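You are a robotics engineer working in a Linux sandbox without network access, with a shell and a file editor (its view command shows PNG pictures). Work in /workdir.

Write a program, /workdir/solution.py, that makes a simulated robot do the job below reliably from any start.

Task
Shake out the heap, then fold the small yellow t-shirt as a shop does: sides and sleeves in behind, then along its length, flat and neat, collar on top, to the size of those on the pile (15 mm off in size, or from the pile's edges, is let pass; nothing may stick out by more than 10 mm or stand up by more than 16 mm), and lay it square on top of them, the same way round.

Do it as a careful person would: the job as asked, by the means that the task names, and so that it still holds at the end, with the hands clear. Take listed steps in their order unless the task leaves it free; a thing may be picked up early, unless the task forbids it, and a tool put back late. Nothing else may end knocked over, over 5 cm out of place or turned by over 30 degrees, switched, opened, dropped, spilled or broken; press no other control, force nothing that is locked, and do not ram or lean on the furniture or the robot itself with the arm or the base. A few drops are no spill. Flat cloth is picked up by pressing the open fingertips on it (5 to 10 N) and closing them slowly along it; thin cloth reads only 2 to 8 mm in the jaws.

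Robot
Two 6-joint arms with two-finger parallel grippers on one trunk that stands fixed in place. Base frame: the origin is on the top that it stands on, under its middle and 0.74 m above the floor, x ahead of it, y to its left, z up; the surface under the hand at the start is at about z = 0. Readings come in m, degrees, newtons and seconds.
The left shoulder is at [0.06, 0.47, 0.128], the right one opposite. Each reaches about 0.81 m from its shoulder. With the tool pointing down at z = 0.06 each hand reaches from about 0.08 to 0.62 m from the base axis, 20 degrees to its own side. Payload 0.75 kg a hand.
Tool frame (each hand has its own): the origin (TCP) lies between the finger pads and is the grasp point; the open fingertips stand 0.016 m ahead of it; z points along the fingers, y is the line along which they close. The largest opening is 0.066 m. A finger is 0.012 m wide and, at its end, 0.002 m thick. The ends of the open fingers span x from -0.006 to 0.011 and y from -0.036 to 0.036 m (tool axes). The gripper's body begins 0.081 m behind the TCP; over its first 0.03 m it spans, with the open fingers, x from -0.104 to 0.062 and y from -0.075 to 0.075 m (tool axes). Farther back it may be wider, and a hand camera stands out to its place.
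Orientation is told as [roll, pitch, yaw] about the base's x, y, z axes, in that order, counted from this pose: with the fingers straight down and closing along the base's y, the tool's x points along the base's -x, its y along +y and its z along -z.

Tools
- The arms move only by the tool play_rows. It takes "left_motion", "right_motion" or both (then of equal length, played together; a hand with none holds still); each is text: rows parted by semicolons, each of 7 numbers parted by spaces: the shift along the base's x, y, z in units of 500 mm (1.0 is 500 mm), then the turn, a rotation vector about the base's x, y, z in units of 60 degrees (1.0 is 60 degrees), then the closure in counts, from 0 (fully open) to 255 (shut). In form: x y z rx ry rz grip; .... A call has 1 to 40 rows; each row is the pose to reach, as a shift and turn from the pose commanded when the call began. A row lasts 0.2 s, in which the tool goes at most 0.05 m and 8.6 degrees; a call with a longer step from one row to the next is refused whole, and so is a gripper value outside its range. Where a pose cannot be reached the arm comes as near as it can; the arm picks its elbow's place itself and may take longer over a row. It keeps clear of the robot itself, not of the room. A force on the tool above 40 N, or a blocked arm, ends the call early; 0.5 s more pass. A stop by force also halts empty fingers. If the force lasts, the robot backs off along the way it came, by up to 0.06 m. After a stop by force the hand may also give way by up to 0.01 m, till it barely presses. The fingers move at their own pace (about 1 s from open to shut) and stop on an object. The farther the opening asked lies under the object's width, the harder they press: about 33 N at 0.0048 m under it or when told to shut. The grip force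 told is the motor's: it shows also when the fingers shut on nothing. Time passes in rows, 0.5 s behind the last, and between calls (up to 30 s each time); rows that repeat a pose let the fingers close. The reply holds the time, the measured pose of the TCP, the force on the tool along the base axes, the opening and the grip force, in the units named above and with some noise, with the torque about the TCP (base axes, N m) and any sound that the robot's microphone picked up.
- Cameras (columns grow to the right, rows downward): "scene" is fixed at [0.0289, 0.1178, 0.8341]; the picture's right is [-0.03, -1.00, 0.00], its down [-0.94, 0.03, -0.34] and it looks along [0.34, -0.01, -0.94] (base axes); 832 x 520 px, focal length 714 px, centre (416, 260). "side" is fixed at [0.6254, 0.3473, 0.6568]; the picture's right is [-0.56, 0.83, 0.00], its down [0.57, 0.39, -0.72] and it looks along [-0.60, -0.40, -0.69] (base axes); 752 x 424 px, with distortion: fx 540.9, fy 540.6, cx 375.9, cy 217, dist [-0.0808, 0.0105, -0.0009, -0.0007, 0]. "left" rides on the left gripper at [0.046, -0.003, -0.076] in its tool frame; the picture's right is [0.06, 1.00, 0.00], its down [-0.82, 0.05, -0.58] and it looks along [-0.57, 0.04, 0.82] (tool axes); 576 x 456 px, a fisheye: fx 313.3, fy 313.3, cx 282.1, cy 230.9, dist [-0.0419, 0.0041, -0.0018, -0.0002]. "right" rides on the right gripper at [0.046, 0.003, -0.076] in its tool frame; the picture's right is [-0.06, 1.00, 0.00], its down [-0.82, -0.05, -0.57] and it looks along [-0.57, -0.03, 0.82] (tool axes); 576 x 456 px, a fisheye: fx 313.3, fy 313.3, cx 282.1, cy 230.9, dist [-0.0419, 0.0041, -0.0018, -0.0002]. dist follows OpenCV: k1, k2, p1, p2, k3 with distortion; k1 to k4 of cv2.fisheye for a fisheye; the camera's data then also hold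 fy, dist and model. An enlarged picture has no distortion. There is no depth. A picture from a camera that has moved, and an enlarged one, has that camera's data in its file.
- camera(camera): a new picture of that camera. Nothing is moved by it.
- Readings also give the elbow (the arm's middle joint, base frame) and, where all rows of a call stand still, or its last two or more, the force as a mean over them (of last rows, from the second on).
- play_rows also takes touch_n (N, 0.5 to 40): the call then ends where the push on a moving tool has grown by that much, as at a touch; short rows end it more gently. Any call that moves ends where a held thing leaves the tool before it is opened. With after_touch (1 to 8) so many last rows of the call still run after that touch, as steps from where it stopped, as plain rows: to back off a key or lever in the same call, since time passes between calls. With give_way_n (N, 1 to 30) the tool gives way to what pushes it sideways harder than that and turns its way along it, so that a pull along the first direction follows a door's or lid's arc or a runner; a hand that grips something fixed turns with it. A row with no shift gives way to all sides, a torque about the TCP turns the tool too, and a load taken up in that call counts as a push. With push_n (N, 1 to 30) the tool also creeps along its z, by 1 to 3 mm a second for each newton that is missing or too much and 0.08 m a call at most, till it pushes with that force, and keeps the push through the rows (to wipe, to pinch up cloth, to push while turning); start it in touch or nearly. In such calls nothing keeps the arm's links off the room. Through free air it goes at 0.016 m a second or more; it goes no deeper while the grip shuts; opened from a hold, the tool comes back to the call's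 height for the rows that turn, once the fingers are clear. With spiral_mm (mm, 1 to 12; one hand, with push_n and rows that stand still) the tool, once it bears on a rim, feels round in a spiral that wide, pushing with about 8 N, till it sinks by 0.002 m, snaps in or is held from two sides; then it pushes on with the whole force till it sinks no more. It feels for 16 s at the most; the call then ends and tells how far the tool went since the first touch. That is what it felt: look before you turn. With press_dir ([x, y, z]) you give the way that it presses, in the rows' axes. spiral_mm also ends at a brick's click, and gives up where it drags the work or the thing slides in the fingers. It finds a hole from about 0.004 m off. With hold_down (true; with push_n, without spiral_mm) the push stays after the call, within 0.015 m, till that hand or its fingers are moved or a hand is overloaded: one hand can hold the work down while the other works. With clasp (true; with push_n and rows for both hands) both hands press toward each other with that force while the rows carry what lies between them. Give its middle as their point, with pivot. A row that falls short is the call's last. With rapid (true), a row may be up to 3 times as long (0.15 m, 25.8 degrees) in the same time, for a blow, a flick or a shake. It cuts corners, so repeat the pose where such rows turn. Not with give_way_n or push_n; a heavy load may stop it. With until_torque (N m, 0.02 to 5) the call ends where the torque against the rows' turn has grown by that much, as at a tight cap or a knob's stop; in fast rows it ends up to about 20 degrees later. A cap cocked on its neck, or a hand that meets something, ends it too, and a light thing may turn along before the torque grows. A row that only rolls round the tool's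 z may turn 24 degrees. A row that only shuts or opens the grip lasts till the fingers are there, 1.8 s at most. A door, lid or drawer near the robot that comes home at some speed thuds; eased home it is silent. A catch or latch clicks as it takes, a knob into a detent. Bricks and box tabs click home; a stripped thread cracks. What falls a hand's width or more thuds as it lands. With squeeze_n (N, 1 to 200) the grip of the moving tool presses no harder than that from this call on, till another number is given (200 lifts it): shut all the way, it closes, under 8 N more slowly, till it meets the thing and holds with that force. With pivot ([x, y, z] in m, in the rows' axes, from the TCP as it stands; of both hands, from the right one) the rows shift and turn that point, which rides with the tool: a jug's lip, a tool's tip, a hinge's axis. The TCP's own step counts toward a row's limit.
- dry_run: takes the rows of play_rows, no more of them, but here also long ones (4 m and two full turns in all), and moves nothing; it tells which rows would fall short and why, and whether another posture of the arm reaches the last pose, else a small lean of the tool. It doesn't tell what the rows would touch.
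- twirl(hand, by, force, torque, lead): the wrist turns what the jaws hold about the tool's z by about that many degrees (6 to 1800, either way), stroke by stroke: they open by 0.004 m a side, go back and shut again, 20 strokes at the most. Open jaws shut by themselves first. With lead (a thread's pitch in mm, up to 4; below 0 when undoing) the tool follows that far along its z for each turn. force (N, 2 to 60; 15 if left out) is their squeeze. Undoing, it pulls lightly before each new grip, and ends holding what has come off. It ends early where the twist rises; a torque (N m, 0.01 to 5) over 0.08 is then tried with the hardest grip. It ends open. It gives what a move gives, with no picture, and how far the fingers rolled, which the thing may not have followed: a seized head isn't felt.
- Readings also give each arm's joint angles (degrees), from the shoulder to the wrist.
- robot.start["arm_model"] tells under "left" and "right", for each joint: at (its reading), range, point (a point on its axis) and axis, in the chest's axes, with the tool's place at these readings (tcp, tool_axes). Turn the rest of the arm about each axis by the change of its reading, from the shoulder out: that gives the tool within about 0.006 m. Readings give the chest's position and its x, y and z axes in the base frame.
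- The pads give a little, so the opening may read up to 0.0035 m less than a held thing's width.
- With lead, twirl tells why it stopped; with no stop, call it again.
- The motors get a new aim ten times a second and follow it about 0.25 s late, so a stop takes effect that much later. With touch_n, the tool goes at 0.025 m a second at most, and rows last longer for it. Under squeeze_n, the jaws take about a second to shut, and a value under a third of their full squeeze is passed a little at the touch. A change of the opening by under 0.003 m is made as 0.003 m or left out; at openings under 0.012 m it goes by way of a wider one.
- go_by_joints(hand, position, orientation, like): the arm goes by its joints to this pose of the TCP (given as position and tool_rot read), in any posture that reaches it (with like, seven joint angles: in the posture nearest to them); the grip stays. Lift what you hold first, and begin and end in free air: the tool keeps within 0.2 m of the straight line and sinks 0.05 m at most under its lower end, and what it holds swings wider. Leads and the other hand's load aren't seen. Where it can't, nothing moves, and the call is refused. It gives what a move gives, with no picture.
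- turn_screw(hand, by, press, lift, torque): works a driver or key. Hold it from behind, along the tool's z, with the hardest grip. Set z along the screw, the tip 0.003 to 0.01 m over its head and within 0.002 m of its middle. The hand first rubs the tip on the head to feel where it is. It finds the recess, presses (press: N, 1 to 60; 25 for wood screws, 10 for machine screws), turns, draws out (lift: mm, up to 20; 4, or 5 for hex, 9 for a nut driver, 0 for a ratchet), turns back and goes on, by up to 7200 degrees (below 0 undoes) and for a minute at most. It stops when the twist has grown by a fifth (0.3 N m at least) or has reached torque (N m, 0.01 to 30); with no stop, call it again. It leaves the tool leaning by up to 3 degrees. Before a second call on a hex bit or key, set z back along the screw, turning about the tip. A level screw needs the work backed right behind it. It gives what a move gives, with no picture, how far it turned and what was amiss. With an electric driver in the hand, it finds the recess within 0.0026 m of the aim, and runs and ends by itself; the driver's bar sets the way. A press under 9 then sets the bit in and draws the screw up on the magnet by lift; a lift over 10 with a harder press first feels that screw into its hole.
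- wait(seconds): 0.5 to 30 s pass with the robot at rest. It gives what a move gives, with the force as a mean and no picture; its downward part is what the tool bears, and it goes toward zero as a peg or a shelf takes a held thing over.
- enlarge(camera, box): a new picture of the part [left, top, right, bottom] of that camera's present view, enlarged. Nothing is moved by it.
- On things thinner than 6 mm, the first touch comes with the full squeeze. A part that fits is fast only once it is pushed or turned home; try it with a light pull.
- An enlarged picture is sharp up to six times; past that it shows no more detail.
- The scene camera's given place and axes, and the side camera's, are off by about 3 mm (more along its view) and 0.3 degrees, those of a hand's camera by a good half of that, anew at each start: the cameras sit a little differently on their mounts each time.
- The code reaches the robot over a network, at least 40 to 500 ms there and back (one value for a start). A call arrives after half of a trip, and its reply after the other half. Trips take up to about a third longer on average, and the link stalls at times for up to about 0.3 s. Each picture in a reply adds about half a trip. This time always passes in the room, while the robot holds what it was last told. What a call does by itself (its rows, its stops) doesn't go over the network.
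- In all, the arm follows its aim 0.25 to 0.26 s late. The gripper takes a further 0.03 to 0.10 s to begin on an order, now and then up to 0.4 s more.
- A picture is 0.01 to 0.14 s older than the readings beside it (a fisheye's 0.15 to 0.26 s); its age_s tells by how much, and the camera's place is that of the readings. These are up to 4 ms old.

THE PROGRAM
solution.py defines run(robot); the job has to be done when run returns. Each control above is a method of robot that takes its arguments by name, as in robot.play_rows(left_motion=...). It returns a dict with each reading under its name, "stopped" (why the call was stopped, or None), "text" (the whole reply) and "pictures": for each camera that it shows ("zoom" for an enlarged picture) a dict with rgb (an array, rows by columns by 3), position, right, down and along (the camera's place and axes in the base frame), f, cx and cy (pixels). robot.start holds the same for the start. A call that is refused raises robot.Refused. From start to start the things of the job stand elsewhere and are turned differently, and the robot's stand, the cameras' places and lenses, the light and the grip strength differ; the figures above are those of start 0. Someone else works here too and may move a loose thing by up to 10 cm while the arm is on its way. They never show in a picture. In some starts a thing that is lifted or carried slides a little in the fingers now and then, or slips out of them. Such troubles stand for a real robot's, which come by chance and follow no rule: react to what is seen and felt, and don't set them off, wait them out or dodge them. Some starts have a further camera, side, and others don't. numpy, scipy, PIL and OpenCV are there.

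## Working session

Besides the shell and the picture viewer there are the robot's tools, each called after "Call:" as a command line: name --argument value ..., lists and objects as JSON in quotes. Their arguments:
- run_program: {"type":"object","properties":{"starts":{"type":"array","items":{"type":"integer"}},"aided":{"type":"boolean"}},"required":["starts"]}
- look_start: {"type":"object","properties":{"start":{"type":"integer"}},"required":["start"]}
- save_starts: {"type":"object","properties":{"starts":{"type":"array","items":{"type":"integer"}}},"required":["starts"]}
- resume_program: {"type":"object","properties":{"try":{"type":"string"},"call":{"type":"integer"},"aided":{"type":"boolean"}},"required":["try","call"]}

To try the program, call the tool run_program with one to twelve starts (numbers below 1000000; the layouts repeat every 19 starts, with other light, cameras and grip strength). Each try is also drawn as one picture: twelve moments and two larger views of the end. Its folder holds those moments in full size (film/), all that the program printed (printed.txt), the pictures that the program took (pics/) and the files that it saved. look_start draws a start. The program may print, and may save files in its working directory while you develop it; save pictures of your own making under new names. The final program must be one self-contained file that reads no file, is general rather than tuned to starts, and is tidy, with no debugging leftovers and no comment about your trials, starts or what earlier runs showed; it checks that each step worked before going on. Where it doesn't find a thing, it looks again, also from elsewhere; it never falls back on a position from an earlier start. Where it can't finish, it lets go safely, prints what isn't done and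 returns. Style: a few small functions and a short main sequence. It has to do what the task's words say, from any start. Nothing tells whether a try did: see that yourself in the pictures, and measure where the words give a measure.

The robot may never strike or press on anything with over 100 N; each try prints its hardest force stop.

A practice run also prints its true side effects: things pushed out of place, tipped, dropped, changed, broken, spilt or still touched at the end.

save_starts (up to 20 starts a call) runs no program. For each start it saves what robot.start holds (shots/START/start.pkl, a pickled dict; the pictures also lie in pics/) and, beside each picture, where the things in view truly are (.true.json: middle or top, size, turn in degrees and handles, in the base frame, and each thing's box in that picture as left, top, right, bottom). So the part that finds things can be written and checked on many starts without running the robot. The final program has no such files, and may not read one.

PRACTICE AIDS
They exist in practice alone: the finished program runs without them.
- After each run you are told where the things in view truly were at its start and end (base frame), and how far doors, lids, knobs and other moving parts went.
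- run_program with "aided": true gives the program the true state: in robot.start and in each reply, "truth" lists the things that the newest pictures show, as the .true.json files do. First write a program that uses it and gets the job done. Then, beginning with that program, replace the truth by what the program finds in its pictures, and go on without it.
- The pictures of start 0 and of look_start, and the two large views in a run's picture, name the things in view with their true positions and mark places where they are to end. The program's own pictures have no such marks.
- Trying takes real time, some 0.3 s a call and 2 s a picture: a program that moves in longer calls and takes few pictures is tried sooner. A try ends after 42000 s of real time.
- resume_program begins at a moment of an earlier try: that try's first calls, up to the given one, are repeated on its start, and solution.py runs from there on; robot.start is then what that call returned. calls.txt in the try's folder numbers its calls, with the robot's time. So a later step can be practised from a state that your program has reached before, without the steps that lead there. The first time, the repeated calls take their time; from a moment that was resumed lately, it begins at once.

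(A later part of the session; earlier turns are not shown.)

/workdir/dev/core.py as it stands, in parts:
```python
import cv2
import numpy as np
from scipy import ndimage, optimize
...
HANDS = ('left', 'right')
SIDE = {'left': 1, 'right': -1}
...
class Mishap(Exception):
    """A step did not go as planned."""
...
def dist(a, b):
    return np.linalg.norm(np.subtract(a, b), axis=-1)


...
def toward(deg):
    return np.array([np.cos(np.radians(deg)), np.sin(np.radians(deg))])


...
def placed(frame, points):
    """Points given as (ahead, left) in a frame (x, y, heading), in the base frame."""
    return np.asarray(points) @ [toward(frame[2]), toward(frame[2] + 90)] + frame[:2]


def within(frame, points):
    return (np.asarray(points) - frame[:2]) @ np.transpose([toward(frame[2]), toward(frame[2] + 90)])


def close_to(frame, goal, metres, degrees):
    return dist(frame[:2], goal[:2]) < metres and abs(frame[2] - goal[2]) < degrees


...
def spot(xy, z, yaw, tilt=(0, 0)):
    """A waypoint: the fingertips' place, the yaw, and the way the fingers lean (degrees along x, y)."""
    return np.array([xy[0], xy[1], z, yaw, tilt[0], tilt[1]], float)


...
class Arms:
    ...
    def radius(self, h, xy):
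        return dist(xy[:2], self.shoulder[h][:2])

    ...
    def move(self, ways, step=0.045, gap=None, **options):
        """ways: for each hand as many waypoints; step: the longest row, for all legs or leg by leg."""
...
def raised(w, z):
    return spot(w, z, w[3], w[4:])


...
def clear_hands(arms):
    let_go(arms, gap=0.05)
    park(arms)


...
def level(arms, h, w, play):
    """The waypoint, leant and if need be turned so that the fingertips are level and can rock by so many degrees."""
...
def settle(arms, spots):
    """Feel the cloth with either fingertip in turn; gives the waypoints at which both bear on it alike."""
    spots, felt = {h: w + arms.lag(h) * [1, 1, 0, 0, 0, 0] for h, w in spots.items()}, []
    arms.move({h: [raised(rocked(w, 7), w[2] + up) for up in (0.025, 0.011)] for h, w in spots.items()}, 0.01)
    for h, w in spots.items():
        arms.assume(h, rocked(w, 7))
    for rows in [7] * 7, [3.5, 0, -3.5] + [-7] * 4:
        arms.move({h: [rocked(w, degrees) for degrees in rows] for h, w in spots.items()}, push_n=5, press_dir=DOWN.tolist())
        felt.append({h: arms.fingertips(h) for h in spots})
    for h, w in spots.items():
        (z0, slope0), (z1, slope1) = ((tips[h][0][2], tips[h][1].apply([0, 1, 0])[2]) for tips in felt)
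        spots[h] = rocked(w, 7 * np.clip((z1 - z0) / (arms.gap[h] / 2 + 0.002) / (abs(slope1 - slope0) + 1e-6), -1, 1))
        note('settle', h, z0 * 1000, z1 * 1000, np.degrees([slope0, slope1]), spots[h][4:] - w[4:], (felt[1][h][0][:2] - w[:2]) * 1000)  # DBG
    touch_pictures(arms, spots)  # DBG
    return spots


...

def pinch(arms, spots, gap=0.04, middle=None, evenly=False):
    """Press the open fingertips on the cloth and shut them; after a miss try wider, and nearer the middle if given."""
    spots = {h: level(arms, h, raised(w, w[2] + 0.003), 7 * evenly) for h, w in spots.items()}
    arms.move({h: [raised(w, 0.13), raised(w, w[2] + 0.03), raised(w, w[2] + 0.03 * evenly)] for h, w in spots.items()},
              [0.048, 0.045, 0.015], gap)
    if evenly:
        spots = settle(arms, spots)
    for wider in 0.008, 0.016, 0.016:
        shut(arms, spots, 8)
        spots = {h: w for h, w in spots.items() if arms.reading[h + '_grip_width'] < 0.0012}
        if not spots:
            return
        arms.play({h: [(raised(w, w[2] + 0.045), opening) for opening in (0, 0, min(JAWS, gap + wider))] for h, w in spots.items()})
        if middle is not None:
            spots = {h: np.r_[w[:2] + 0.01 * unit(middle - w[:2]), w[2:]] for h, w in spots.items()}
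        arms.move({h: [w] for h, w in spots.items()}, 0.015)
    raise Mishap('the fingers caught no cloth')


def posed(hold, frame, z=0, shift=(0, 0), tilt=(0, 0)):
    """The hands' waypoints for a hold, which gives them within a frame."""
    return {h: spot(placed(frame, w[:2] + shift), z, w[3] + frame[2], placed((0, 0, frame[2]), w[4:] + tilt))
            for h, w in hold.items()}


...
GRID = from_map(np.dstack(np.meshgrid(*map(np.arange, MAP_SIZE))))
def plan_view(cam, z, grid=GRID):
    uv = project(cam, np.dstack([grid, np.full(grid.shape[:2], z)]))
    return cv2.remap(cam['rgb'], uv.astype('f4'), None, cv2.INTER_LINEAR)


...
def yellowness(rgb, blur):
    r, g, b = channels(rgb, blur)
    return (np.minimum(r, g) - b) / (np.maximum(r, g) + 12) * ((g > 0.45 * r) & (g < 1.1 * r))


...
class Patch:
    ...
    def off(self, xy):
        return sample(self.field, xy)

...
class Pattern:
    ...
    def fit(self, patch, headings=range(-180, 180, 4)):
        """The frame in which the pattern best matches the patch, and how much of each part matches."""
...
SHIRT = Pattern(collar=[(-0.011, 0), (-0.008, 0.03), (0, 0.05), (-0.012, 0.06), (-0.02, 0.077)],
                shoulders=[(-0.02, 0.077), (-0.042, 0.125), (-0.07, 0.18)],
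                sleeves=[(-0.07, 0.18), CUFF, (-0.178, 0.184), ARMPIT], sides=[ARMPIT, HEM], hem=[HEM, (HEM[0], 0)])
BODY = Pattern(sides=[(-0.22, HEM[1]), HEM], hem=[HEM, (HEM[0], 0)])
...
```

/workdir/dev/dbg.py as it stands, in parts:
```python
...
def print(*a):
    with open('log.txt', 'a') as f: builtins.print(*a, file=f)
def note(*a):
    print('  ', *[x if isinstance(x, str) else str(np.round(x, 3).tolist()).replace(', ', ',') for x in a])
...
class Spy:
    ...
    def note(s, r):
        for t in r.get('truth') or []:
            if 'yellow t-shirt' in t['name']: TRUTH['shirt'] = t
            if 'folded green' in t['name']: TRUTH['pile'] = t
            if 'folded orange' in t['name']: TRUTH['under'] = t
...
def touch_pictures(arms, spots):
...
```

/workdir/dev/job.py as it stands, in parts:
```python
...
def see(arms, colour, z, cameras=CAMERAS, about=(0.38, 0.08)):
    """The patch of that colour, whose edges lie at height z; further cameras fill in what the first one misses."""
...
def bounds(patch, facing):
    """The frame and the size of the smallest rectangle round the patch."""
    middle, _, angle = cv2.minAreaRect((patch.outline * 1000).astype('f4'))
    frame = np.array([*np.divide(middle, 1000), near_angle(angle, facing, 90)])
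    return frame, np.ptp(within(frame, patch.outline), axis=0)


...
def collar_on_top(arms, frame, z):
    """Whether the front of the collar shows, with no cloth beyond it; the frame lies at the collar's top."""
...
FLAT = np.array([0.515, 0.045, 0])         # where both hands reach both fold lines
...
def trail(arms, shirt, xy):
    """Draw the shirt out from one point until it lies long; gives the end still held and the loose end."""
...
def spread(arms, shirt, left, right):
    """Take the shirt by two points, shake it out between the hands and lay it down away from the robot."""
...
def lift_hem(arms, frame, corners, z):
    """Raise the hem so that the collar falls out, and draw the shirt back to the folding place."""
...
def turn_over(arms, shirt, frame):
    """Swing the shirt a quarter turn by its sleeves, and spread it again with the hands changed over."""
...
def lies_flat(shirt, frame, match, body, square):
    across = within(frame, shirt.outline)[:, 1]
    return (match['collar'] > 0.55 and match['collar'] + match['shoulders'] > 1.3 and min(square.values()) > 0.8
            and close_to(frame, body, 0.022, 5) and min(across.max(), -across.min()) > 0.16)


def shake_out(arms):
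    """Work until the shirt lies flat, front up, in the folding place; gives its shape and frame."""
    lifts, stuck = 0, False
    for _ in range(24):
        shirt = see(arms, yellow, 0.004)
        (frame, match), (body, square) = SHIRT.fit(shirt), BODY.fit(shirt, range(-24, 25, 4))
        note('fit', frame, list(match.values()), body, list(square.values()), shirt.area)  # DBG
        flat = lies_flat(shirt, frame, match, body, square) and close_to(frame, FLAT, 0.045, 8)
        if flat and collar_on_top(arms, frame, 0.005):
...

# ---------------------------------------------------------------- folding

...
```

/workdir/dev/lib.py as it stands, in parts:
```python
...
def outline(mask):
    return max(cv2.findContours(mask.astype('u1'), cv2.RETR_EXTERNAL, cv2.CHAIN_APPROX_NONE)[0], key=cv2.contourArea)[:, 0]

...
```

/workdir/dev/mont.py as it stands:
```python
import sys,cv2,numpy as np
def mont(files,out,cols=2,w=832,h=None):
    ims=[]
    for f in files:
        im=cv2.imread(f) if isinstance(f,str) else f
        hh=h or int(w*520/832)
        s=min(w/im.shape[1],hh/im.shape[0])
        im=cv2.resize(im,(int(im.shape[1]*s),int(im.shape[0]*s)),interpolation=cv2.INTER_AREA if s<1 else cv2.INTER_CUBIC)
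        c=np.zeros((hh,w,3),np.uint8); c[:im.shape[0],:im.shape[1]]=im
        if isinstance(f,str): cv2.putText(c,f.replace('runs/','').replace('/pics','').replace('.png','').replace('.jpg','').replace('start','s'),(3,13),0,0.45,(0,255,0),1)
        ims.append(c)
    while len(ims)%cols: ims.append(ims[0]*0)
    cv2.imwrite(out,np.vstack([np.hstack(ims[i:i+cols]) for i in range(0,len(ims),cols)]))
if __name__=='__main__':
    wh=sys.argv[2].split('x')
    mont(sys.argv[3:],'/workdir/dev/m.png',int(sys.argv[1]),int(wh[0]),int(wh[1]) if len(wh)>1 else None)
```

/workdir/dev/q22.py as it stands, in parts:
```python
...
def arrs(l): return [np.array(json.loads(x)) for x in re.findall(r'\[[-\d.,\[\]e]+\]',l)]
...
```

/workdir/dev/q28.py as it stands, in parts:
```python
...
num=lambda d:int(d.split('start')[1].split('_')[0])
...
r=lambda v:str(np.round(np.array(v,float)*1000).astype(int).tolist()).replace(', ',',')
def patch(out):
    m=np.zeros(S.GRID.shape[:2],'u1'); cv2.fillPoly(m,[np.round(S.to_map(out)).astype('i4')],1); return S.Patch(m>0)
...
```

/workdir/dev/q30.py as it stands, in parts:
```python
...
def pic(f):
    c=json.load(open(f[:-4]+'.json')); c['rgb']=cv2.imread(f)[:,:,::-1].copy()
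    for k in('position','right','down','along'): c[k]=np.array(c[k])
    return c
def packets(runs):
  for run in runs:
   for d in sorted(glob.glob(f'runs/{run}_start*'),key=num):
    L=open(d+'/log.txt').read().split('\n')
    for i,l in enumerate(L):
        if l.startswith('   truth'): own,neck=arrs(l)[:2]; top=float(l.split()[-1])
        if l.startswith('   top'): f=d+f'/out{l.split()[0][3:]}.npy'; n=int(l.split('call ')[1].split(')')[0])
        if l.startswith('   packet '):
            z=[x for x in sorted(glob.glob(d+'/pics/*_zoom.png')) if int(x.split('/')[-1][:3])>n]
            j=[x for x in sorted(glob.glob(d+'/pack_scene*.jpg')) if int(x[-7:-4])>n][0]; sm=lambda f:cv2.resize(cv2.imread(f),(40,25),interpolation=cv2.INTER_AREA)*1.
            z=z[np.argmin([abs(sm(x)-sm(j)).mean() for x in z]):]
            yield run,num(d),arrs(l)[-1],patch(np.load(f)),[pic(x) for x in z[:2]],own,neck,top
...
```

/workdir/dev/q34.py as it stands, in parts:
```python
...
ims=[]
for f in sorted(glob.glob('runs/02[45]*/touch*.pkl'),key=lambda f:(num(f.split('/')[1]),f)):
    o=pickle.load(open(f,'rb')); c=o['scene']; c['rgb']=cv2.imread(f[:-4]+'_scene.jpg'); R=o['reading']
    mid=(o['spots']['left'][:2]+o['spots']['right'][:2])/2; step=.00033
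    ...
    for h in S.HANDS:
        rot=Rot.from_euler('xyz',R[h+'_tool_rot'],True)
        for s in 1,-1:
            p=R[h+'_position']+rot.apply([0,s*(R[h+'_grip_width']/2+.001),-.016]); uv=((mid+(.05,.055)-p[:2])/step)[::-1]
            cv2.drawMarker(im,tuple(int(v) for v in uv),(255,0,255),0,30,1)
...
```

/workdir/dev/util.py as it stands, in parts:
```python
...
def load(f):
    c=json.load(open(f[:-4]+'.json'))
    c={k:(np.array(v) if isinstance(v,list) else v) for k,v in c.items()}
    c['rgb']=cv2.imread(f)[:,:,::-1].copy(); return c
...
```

View /workdir/dev/m.png

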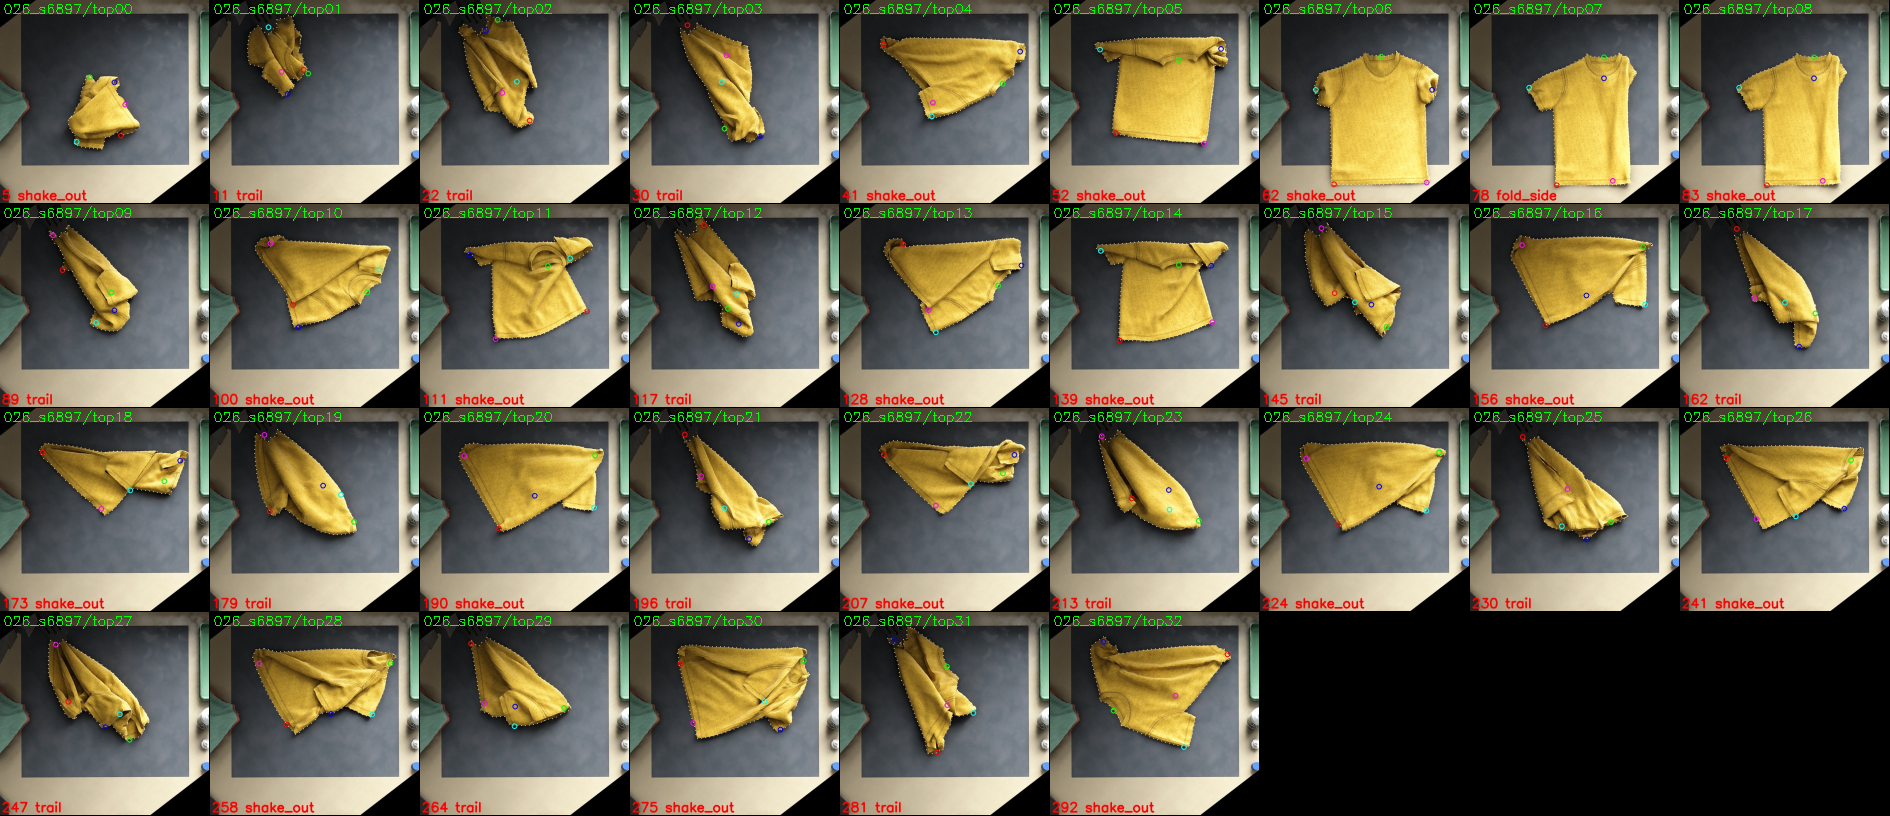

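```bash
cd /workdir; grep -B7 -A1 "passed\|pa.*40" runs/026_start6640/log.txt | cut -c1-260 | head -12; grep -h "slide_pile |" runs/026*/log.txt | awk '{print $8}' | tr '\n' ' ' | cut -c1-1500; echo; cat > dev/q35.py <<'E'
from q30 import *
import pickle
from scipy.spatial.transform import Rotation as Rot
ims=[]
for f in sorted(glob.glob('runs/02[45]*/touch*.pkl'),key=lambda f:(num(f.split('/')[1]),f)):
    o=pickle.load(open(f,'rb')); c=o['scene']; c['rgb']=cv2.imread(f[:-4]+'_scene.jpg')[:,:,::-1].copy(); R=o['reading']; out=[]
    for h in S.HANDS:
        rot=Rot.from_euler('xyz',R[h+'_tool_rot'],True)
        tip=min((R[h+'_position']+rot.apply([0.003,s*(R[h+'_grip_width']/2+.001),-.016]) for s in (1,-1)),key=lambda p:S.dist(p[:2],c['position'][:2]))[:2]
        around=np.dstack(np.mgrid[-.045:.045:.0005,-.04:.04:.0005])
        cloth=S.yellowness(S.plan_view(c,0.006,tip+around),1)>0.3
        pointed=ndimage.gaussian_filter(cloth*1.,12)*ndimage.binary_opening(~cloth)*(abs(around)<(0.03,0.018)).all(-1)
        k=np.unravel_index(pointed.argmax(),pointed.shape); out+=[r(around[k]),round(pointed.max(),2)]
        im=np.dstack([cloth*200]*3).astype('u1'); cv2.circle(im,(int(k[1]),int(k[0])),4,(0,0,255),1); ims.append(im[::-1,::-1].copy())
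    print(f.split('/')[1],*out)
mont(ims,'dev/m.png',10,160,180)
X=[]
for run in '024','025','026':
  for d in sorted(glob.glob(f'runs/{run}_start*'),key=num):
    for l in open(d+'/log.txt').read().split('\n'):
        if l.startswith('   truth'): own,neck=arrs(l)[:2]
        if l.startswith('   top'): f=d+f'/out{l.split()[0][3:]}.npy'
        if l.startswith('   FACE'): n=within(arrs(l)[0],neck[:2])[1]
        if l.startswith('   strip '):
            P=patch(np.load(f)); strip,size=S.bounds(P,0); q=within(strip,S.GRID[P.field<0])
            shifts=np.mgrid[0.17:0.22:0.002,-0.05:0.05:0.002].reshape(2,-1).T
            pts=S.SHIRT.parts['collar']; pts=pts[abs(pts[:,1])<.062]
            c=np.minimum(abs(P.off(placed(strip,pts+shifts[:,None]))),0.006).mean(1)
            X.append([within(strip,neck[:2])[1]-n,shifts[c.argmin()][1]]+[q[q[:,0]>size[0]/2-k,1].mean() for k in(.015,.02,.025,.03,.04)])
X=np.array(X)*1000
for k in range(1,X.shape[1]):
    p=np.polyfit(X[:,k],X[:,0],1); print(k,p.round(2),np.std(np.polyval(p,X[:,k])-X[:,0]).round(1))
print(X[np.argsort(X[:,0])][:,[0,1,3,5]].round().astype(int).T)
E
python3 dev/q35.py
```

```text
#12 29.0s/250 spread/pinch | r [279,-26,3] e[0,-1,-2] F[2,1,2] w40.0
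#13 31.4s/284 spread/pinch/shut | r [279,-26,3] e[-5,4,-3] F[-1,0,10] w3.8
#14 33.2s/309 spread | l [459,260,200] e[2,-3,-19] F[9,-7,2] w1.7 | r [280,-103,200] e[0,-1,-23] F[0,1,-3] w3.6
#15 35.6s/337 spread | l [300,267,440] e[6,-5,-13] F[0,0,-5] w1.7 | r [300,-148,440] e[4,5,-17] F[3,5,5] w3.6
#16 37.4s/360 spread | l [300,267,440] e[3,-5,-9] F[4,-4,7] w1.7 | r [300,-148,440] e[3,2,-15] F[-2,-3,-8] w3.6
#17 43.0s/430 spread | l [540,267,12] e[-6,-1,-8] F[-9,2,2] w1.7 | r [540,-148,12] e[-5,0,-10] F[-11,-6,2] w3.6
#18 44.2s/450 shake_out/spread/let_go | l [540,267,12] e[-4,2,-10] F[-10,4,1] w39.6 | r [540,-148,12] e[-2,0,-10] F[2,1,2] w40.6
#19 48.1s/465 spread/park | l [280,470,200] e[2,-1,-7] F[6,0,2] w39.6 | r [200,-300,200] e[1,0,-7] F[3,3,1] w40.6
#20 48.9s/466 shake_out/spread/park/jump | l [280,470,200] e[-1,0,-7] F[2,-1,-3] w39.6
#21 49.7s/466 shake_out/spread/park/jump | r [200,-300,200] e[-1,-2,-8] F[2,1,-5] w40.6
   truth [[0.282,0.202,0.002],[0.277,-0.09,0.012],[0.54,-0.161,0.002],[0.527,0.25,0.016]] neck [0.451,0.035,0.007] open 0.71 top 0.024
--
F[1,0,3] F[-2,8,14] F[1,-1,3] F[-3,-4,14] F[0,0,3] F[-3,10,13] F[1,0,3] F[0,7,14] F[1,0,3] F[-4,-5,16] F[1,0,3] F[0,6,11] F[1,-1,4] F[-3,7,12] F[1,-1,4] F[2,-4,14] F[1,0,4] F[-2,8,13] F[1,-1,4] F[0,8,14] F[1,-1,4] F[-6,-3,14] F[0,0,3] F[-3,9,14] F[1,0,3] F[3,-4,10] F[2,-1,3] F[-2,7,14] F[0,1,3] F[-4,11,14] F[0,0,3] F[6,-6,13] F[1,0,4] F[-3,9,12] F[2,0,4] F[10,-3,11] F[1,0,3] F[-2,9,13] F[1,-2,4] F[-5,-4,12] F[2,0,3] F[0,10,12] F[0,0,3] F[-2,9,12] F[1,-1,4] F[3,-4,14] F[0,0,4] F[-4,8,12] F[1,-1,3] F[-1,0,-1] F[1,-1,3] F[-4,10,14] F[0,-1,3] F[1,-4,16] F[1,-1,3] F[-3,8,13] F[1,0,3] F[-2,8,13] F[1,-1,2] F[2,-5,12] F[1,-1,3] F[-1,7,13] F[0,0,3] F[1,-5,15] F[0,-1,4] F[-2,8,12] 

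024_start1900 [6,4] 0.77 [1,-8] 0.97
025_start1900 [6,4] 0.77 [1,-5] 0.94
024_start1983 [2,4] 0.7 [7,-10] 0.86
025_start1983 [1,4] 0.69 [8,-8] 0.88
024_start2084 [25,1] 0.7 [3,-8] 0.9
025_start2084 [4,1] 0.69 [4,-6] 0.91
024_start2106 [7,5] 0.79 [19,-7] 0.83
025_start2106 [8,4] 0.8 [18,-8] 0.8
024_start3829 [5,-3] 0.78 [1,-7] 0.84
025_start3829 [5,-4] 0.79 [0,-6] 0.84
024_start3863 [-12,-2] 0.73 [-8,-1] 0.87
025_start3887 [7,12] 0.81 [5,-3] 0.85
025_start3909 [8,-1] 0.76 [-1,-5] 0.86
024_start3929 [-4,-3] 0.7 [-11,-10] 0.94
025_start3929 [15,-1] 0.69 [1,-12] 0.85
024_start3950 [-27,14] 0.7 [-1,-7] 0.84
024_start3952 [-2,1] 0.72 [-5,-8] 0.86
025_start3952 [-2,1] 0.71 [-4,-8] 0.83
024_start3987 [9,2] 0.72 [22,-9] 0.84
025_start3987 [10,3] 0.72 [22,-9] 0.85
1 [ 0.77 -3.39] 5.7
2 [0.32 1.64] 12.9
3 [0.63 3.42] 12.0
4 [0.88 3.81] 11.3
5 [1.16 4.1 ] 10.9
6 [1.72 4.09] 10.5
[[-41 -31 -26 -26 -25 -24 -22 -14 -14 -13 -11 -11 -10 -10  -9  -8  -7  -6
   -6  -5  -4  -3  -2  -1   1   1   2   3   4   5   6   6   6   6   7   8
    8   9  10  11  13  15  16  16  23]
 [-48 -30 -22 -24 -22 -10 -20   8 -18   2 -16  -6 -12 -14 -12   0  -2  -6
   -2  -2  -2  -8  -4  -8  12   4   8  18  12   4  10  -2   6   4  18   8
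    8  10   6  22  24  30  18  20  38]
 [-24 -19 -20 -24 -33 -14 -14  -4   1 -29 -32 -41 -15 -21  -9  -3 -12 -15
    0  -5 -14   4 -15   1 -21  -5  -2 -16  -3   6 -18  -4   0   3 -28  -2
    1   0   2 -12  -8  -4  -4  -3 -12]
 [-22 -21 -13 -14 -15  -9  -8  -4   0 -20 -17 -30  -6 -11  -4   0 -10  -7
    1  -2 -11  -1  -6   2 -11  -3  -2 -10  -1   3 -10  -5   0   2 -12  -1
    0  -1   2  -8  -1   0  -2   0  -2]]
```

View /workdir/dev/m.png

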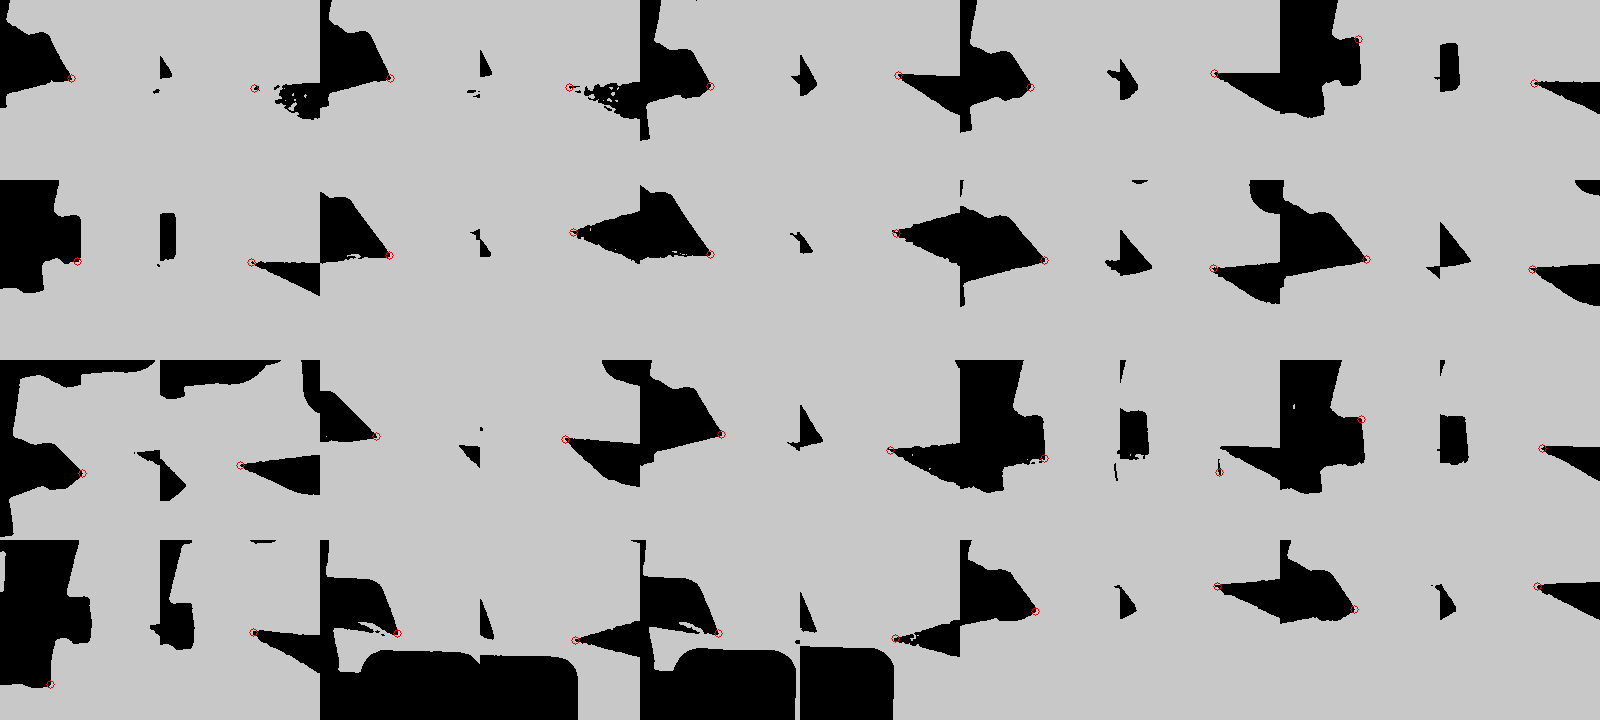

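```bash
cd /workdir; grep -B8 -A1 "!!.*force on the tool" runs/026_start6640/log.txt | cut -c1-420 | head -12; grep -n "slide_pile" runs/026_start6640/log.txt | cut -c1-150; python3 dev/q22.py 026 | grep -o "top 0.*" | tr '\n' ' '; cat dev/k8.py
```

```text
#266 562.5s/5909 clear_hands/park | l [280,470,200] e[1,-1,-6] F[6,0,2] w49.5 | r [200,-300,200] e[-2,-1,-6] F[-2,-1,-4] w50.2
#267 563.3s/5910 take_off/clear_hands/park/jump | l [280,470,200] e[-1,-1,-6] F[2,0,-3] w49.5
#268 564.1s/5910 take_off/clear_hands/park/jump | r [200,-300,200] e[-2,-1,-6] F[-2,-2,-3] w50.2
#269 565.5s/5911 fold_shirt/find_pile | l [280,470,200] e[-2,0,-7] F[1,-1,-4] w66.0
   truepile [0.304,0.175,0.0] under [0.006,0.006]
   top28 (call 270) scene
   pile scene [0.303,0.176,1.735] [1.0,1.0,1.0] 0.031
#271 569.2s/5914 fold_shirt/slide_pile | l [303,176,44] e[-1,1,0] F[1,-1,3] w66.0
#272 570.5s/5916 fold_shirt/slide_pile | l [322,442,44] e[-20,-265,-7] F[-1,0,-1] w66.0 !! stopped in row 4 (left hand): the force on the tool passed its limit at 40 N (the readings are from after the stop); the commanded pose is now the measured one
#273 571.5s/5917 clear_hands/let_go | l [302,177,37] e[2,2,0] F[1,1,2] w50.2 | r [200,-300,200] e[-2,-1,-6] F[1,0,0] w50.2
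88:#70 158.5s/1568 fold_shirt/slide_pile | l [322,442,44] e[0,0,0] F[0,0,3] w66.0
89:#71 164.5s/1578 fold_shirt/slide_pile | l [300,174,44] e[7,8,-11] F[-2,9,12] w66.0
90:#72 166.9s/1581 slide_pile/park | l [280,470,200] e[-1,-1,-19] F[1,0,-2] w66.0
91:#73 167.7s/1582 fold_shirt/slide_pile/park/jump | l [280,470,200] e[-2,0,-8] F[0,-1,-4] w66.0
92:#74 169.1s/1583 slide_pile/find_pile | l [280,470,200] e[-1,0,-7] F[1,0,-4] w66.0
155:#124 258.4s/2709 fold_shirt/slide_pile | l [302,179,44] e[0,2,0] F[1,-1,4] w65.7
156:#125 264.2s/2718 fold_shirt/slide_pile | l [322,442,44] e[4,-6,-12] F[3,-4,14] w65.1
157:#126 266.0s/2721 slide_pile/park | l [280,470,200] e[-2,0,-23] F[2,0,-5] w65.7
158:#127 266.8s/2721 fold_shirt/slide_pile/park/jump | l [280,470,200] e[-2,0,-8] F[0,0,-4] w65.7
159:#128 270.0s/2723 slide_pile/find_pile | l [110,180,100] e[1,1,0] F[1,-1,3] w65.7
262:#208 459.7s/4528 fold_shirt/slide_pile | l [323,441,44] e[0,1,0] F[0,0,4] w65.5
263:#209 465.9s/4538 fold_shirt/slide_pile | l [300,172,44] e[7,8,-10] F[-4,8,12] w66.0
264:#210 468.2s/4541 slide_pile/park | l [280,470,200] e[-1,0,-19] F[1,0,-3] w65.5
265:#211 469.1s/4541 fold_shirt/slide_pile/park/jump | l [280,470,200] e[-1,-1,-8] F[1,0,-4] w65.5
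266:#212 470.5s/4542 slide_pile/find_pile | l [280,470,200] e[-2,0,-8] F[1,-1,-4] w65.5
338:#271 569.2s/5914 fold_shirt/slide_pile | l [303,176,44] e[-1,1,0] F[1,-1,3] w66.0
339:#272 570.5s/5916 fold_shirt/slide_pile | l [322,442,44] e[-20,-265,-7] F[-1,0,-1] w66.0 !! stopped in row 4 (left hand): the force on the tool pas
top 0.075 top 0.076 top 0.071 top 0.07 top 0.074 top 0.073 top 0.083 top 0.072 top 0.073 top 0.076 top 0.07 top 0.08 top 0.075 top 0.072 top 0.072 top 0.077 top 0.071 top 0.081 top 0.072 top 0.072 from fake import *
import json,glob
A=setup(2); S.SPY.append(A.robot)
builtins.print(A.robot.start['arm_model']['left']['range'],A.robot.start['arm_model']['left']['at'])
pa=A.play; W=[]
def play(rows,**k):
    for w,_ in rows['left']:
        p,r=A.pose_at('left',w); wr=p+r.apply([0,0,.2]); W.append([*wr[:2],A.azimuth('left',wr),abs(r.apply([0,1,0])[2])*(w[2]<.02)])
    pa(rows,**k)
A.play=play
for i in range(19):
    f=glob.glob(f'/workdir/shots/{i}/pics/*scene.true.json')
    T=json.load(open(f[0])); T=T if isinstance(T,list) else T.get('things',T)
    t=[x for x in T if 'folded green' in x['name']][0]; home=np.array([*t['centre'][:2],t['yaw']+90]); seq=[]; W.clear()
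    def fp(a,c,g): seq.append(np.round(g,2).tolist()); return g
    S.find_pile=fp; A.jump('left',S.PARK['left'])
    S.return_pile(A,np.array([.28,.18,0]),home); w=np.array(W)
    builtins.print(i,np.round(home,2),seq,np.round(w.min(0)[:3],2),round(w[:,3].max(),2))
print(''.join(l for l in open('log.txt') if '!!' in l), A.reading['time_s'])
```

```bash
cd /workdir; cp dev/job.py dev/job_026.py; cp dev/core.py dev/core_026.py; python3 - <<'E'
import re
def sub(path,pairs):
    s=open(path).read()
    for a,b in pairs:
        assert s.count(a)==1,(s.count(a),a)
        s=s.replace(a,b)
    open(path,'w').write(s)
sub('dev/core.py',[
("import cv2\n","from contextlib import suppress\n\nimport cv2\n"),
("    touch_pictures(arms, spots)  # DBG\n",""),
('''def pinch(arms, spots, gap=0.04, middle=None, evenly=False):
    """Press the open fingertips on the cloth and shut them; after a miss try wider, and nearer the middle if given."""
    spots = {h: level(arms, h, raised(w, w[2] + 0.003), 7 * evenly) for h, w in spots.items()}
    arms.move({h: [raised(w, 0.13), raised(w, w[2] + 0.03), raised(w, w[2] + 0.03 * evenly)] for h, w in spots.items()},
              [0.048, 0.045, 0.015], gap)
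    if evenly:
        spots = settle(arms, spots)
''','''def touch_down(arms, spots, gap, evenly):
    spots = {h: level(arms, h, raised(w, w[2] + 0.003), 7 * evenly) for h, w in spots.items()}
    arms.move({h: [raised(w, 0.13), raised(w, w[2] + 0.03), raised(w, w[2] + 0.03 * evenly)] for h, w in spots.items()},
              [0.048, 0.045, 0.015], gap)
    return settle(arms, spots) if evenly else spots


def pinch(arms, spots, gap=0.04, middle=None, evenly=False):
    """Press the open fingertips on the cloth and shut them; after a miss try wider, and nearer the middle if given."""
    spots = touch_down(arms, spots, gap, evenly)
'''),
("spot(placed(frame, w[:2] + shift), z, w[3]","spot(placed(frame, w[:2] + shift), w[2] + z, w[3]"),
])
s=open('dev/job.py').read()
def between(a,b): i=s.index(a); return s[i:s.index(b,i)]
sub('dev/job.py',[
(between('def shake_out(arms):','# ---------------------------------------------------------------- folding'),'''def loose_end(arms, shirt, turn):
    """A point that stands out from the heap; from turn to turn it is sought on other sides."""
    side, reach = [(-150, 0.6), (-150, 0.6), (-130, 0.69), (-150, 0.6), (-60, 0.66)][turn % 5]
    far = np.maximum(0, dist(shirt.outline, arms.shoulder['left'][:2]) - reach)
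    core = shirt.outline.mean(0) - 0.1 * toward(side) * (shirt.area > 0.04)
    return shirt.tip(dist(shirt.outline, core) - 3 * far, 0.013)


def shake_out(arms):
    """Work until the shirt lies flat, front up, in the folding place; gives its shape and frame."""
    lifts, trails, last = 0, 0, 'trail'
    for _ in range(36):
        shirt = see(arms, yellow, 0.004)
        (frame, match), (body, square) = SHIRT.fit(shirt), BODY.fit(shirt, range(-24, 25, 4))
        note('fit', frame, list(match.values()), body, list(square.values()), shirt.area)  # DBG
        flat = lies_flat(shirt, frame, match, body, square) and close_to(frame, FLAT, 0.045, 8)
        if flat and collar_on_top(arms, frame, 0.005):
            return shirt, frame
        seen = within(body, shirt.outline)
        hem = {h: seen[np.argmax(seen @ [-1, SIDE[h]] - (seen[:, 0] > -0.3))] + (0.018, -0.018 * SIDE[h]) for h in HANDS}
        open_out = shirt.area > 0.095 or last == 'cuffs' and 0.21 < dist(*hem.values()) < 0.28
        hem_free = abs(body[2]) < 35 and shirt.area > 0.066 and min(square.values()) > (0.5 if open_out else 0.72)
        cuffs = [shirt.tip(shirt.outline @ toward(frame[2] - 75 * SIDE[h])) for h in HANDS]
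        cuffs_free = (match['collar'] + match['shoulders'] > 1.4 and abs(frame[2]) > 105 and shirt.area > 0.055
                      and dist(*cuffs) > 0.31 and all(arms.radius(h, xy) < 0.65 for h, xy in zip(HANDS, cuffs)))
        try:
            if flat and last != 'mishap':
                turn_over(arms, shirt, frame)
                lifts, last = 0, 'cuffs'
            elif hem_free and lifts < 3 and last != 'mishap':
                lift_hem(arms, body, hem, (0.32, 0.38, 0.35)[lifts])
                lifts, last = lifts + 1, 'hem'
            elif cuffs_free and last != 'mishap':
                spread(arms, shirt, *cuffs)
                lifts, last = 0, 'cuffs'
            else:
                lifts, trails, last = 0, trails + 1, 'trail'
                spread(arms, *trail(arms, shirt, loose_end(arms, shirt, trails - 1)))
        except Mishap as trouble:
            print(f'Taking a new hold: {trouble}.')
            clear_hands(arms)
            last = 'trail' if last == 'trail' else 'mishap'
    raise Mishap('the shirt would not lie flat')


'''),
])
E
sed -n '/^def shake_out/,/would not lie flat/p' dev/job_026.py | tail -22
```

```text
        cuffs = [shirt.tip(shirt.outline @ toward(frame[2] - 75 * SIDE[h])) for h in HANDS]
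        cuffs_free = (match['collar'] + match['shoulders'] > 1.4 and abs(frame[2]) > 105 and shirt.area > 0.055
                      and dist(*cuffs) > 0.31 and all(arms.radius(h, xy) < 0.65 for h, xy in zip(HANDS, cuffs)))
        try:
            if flat and not stuck:
                turn_over(arms, shirt, frame)
            elif hem_free and lifts < 3 and not stuck:
                lift_hem(arms, body, hem, (0.32, 0.38, 0.35)[lifts])
                lifts += 1
                continue
            elif cuffs_free and not stuck:
                spread(arms, shirt, *cuffs)
            else:
                far = np.maximum(0, dist(shirt.outline, arms.shoulder['left'][:2]) - 0.6)
                core = shirt.outline.mean(0) + 0.1 * toward(30) * (shirt.area > 0.04)
                spread(arms, *trail(arms, shirt, shirt.tip(dist(shirt.outline, core) - 3 * far, 0.013)))
            lifts, stuck = 0, False
        except Mishap as trouble:
            print(f'Taking a new hold: {trouble}.')
            clear_hands(arms)
            lifts, stuck = 0, not stuck
    raise Mishap('the shirt would not lie flat')
```

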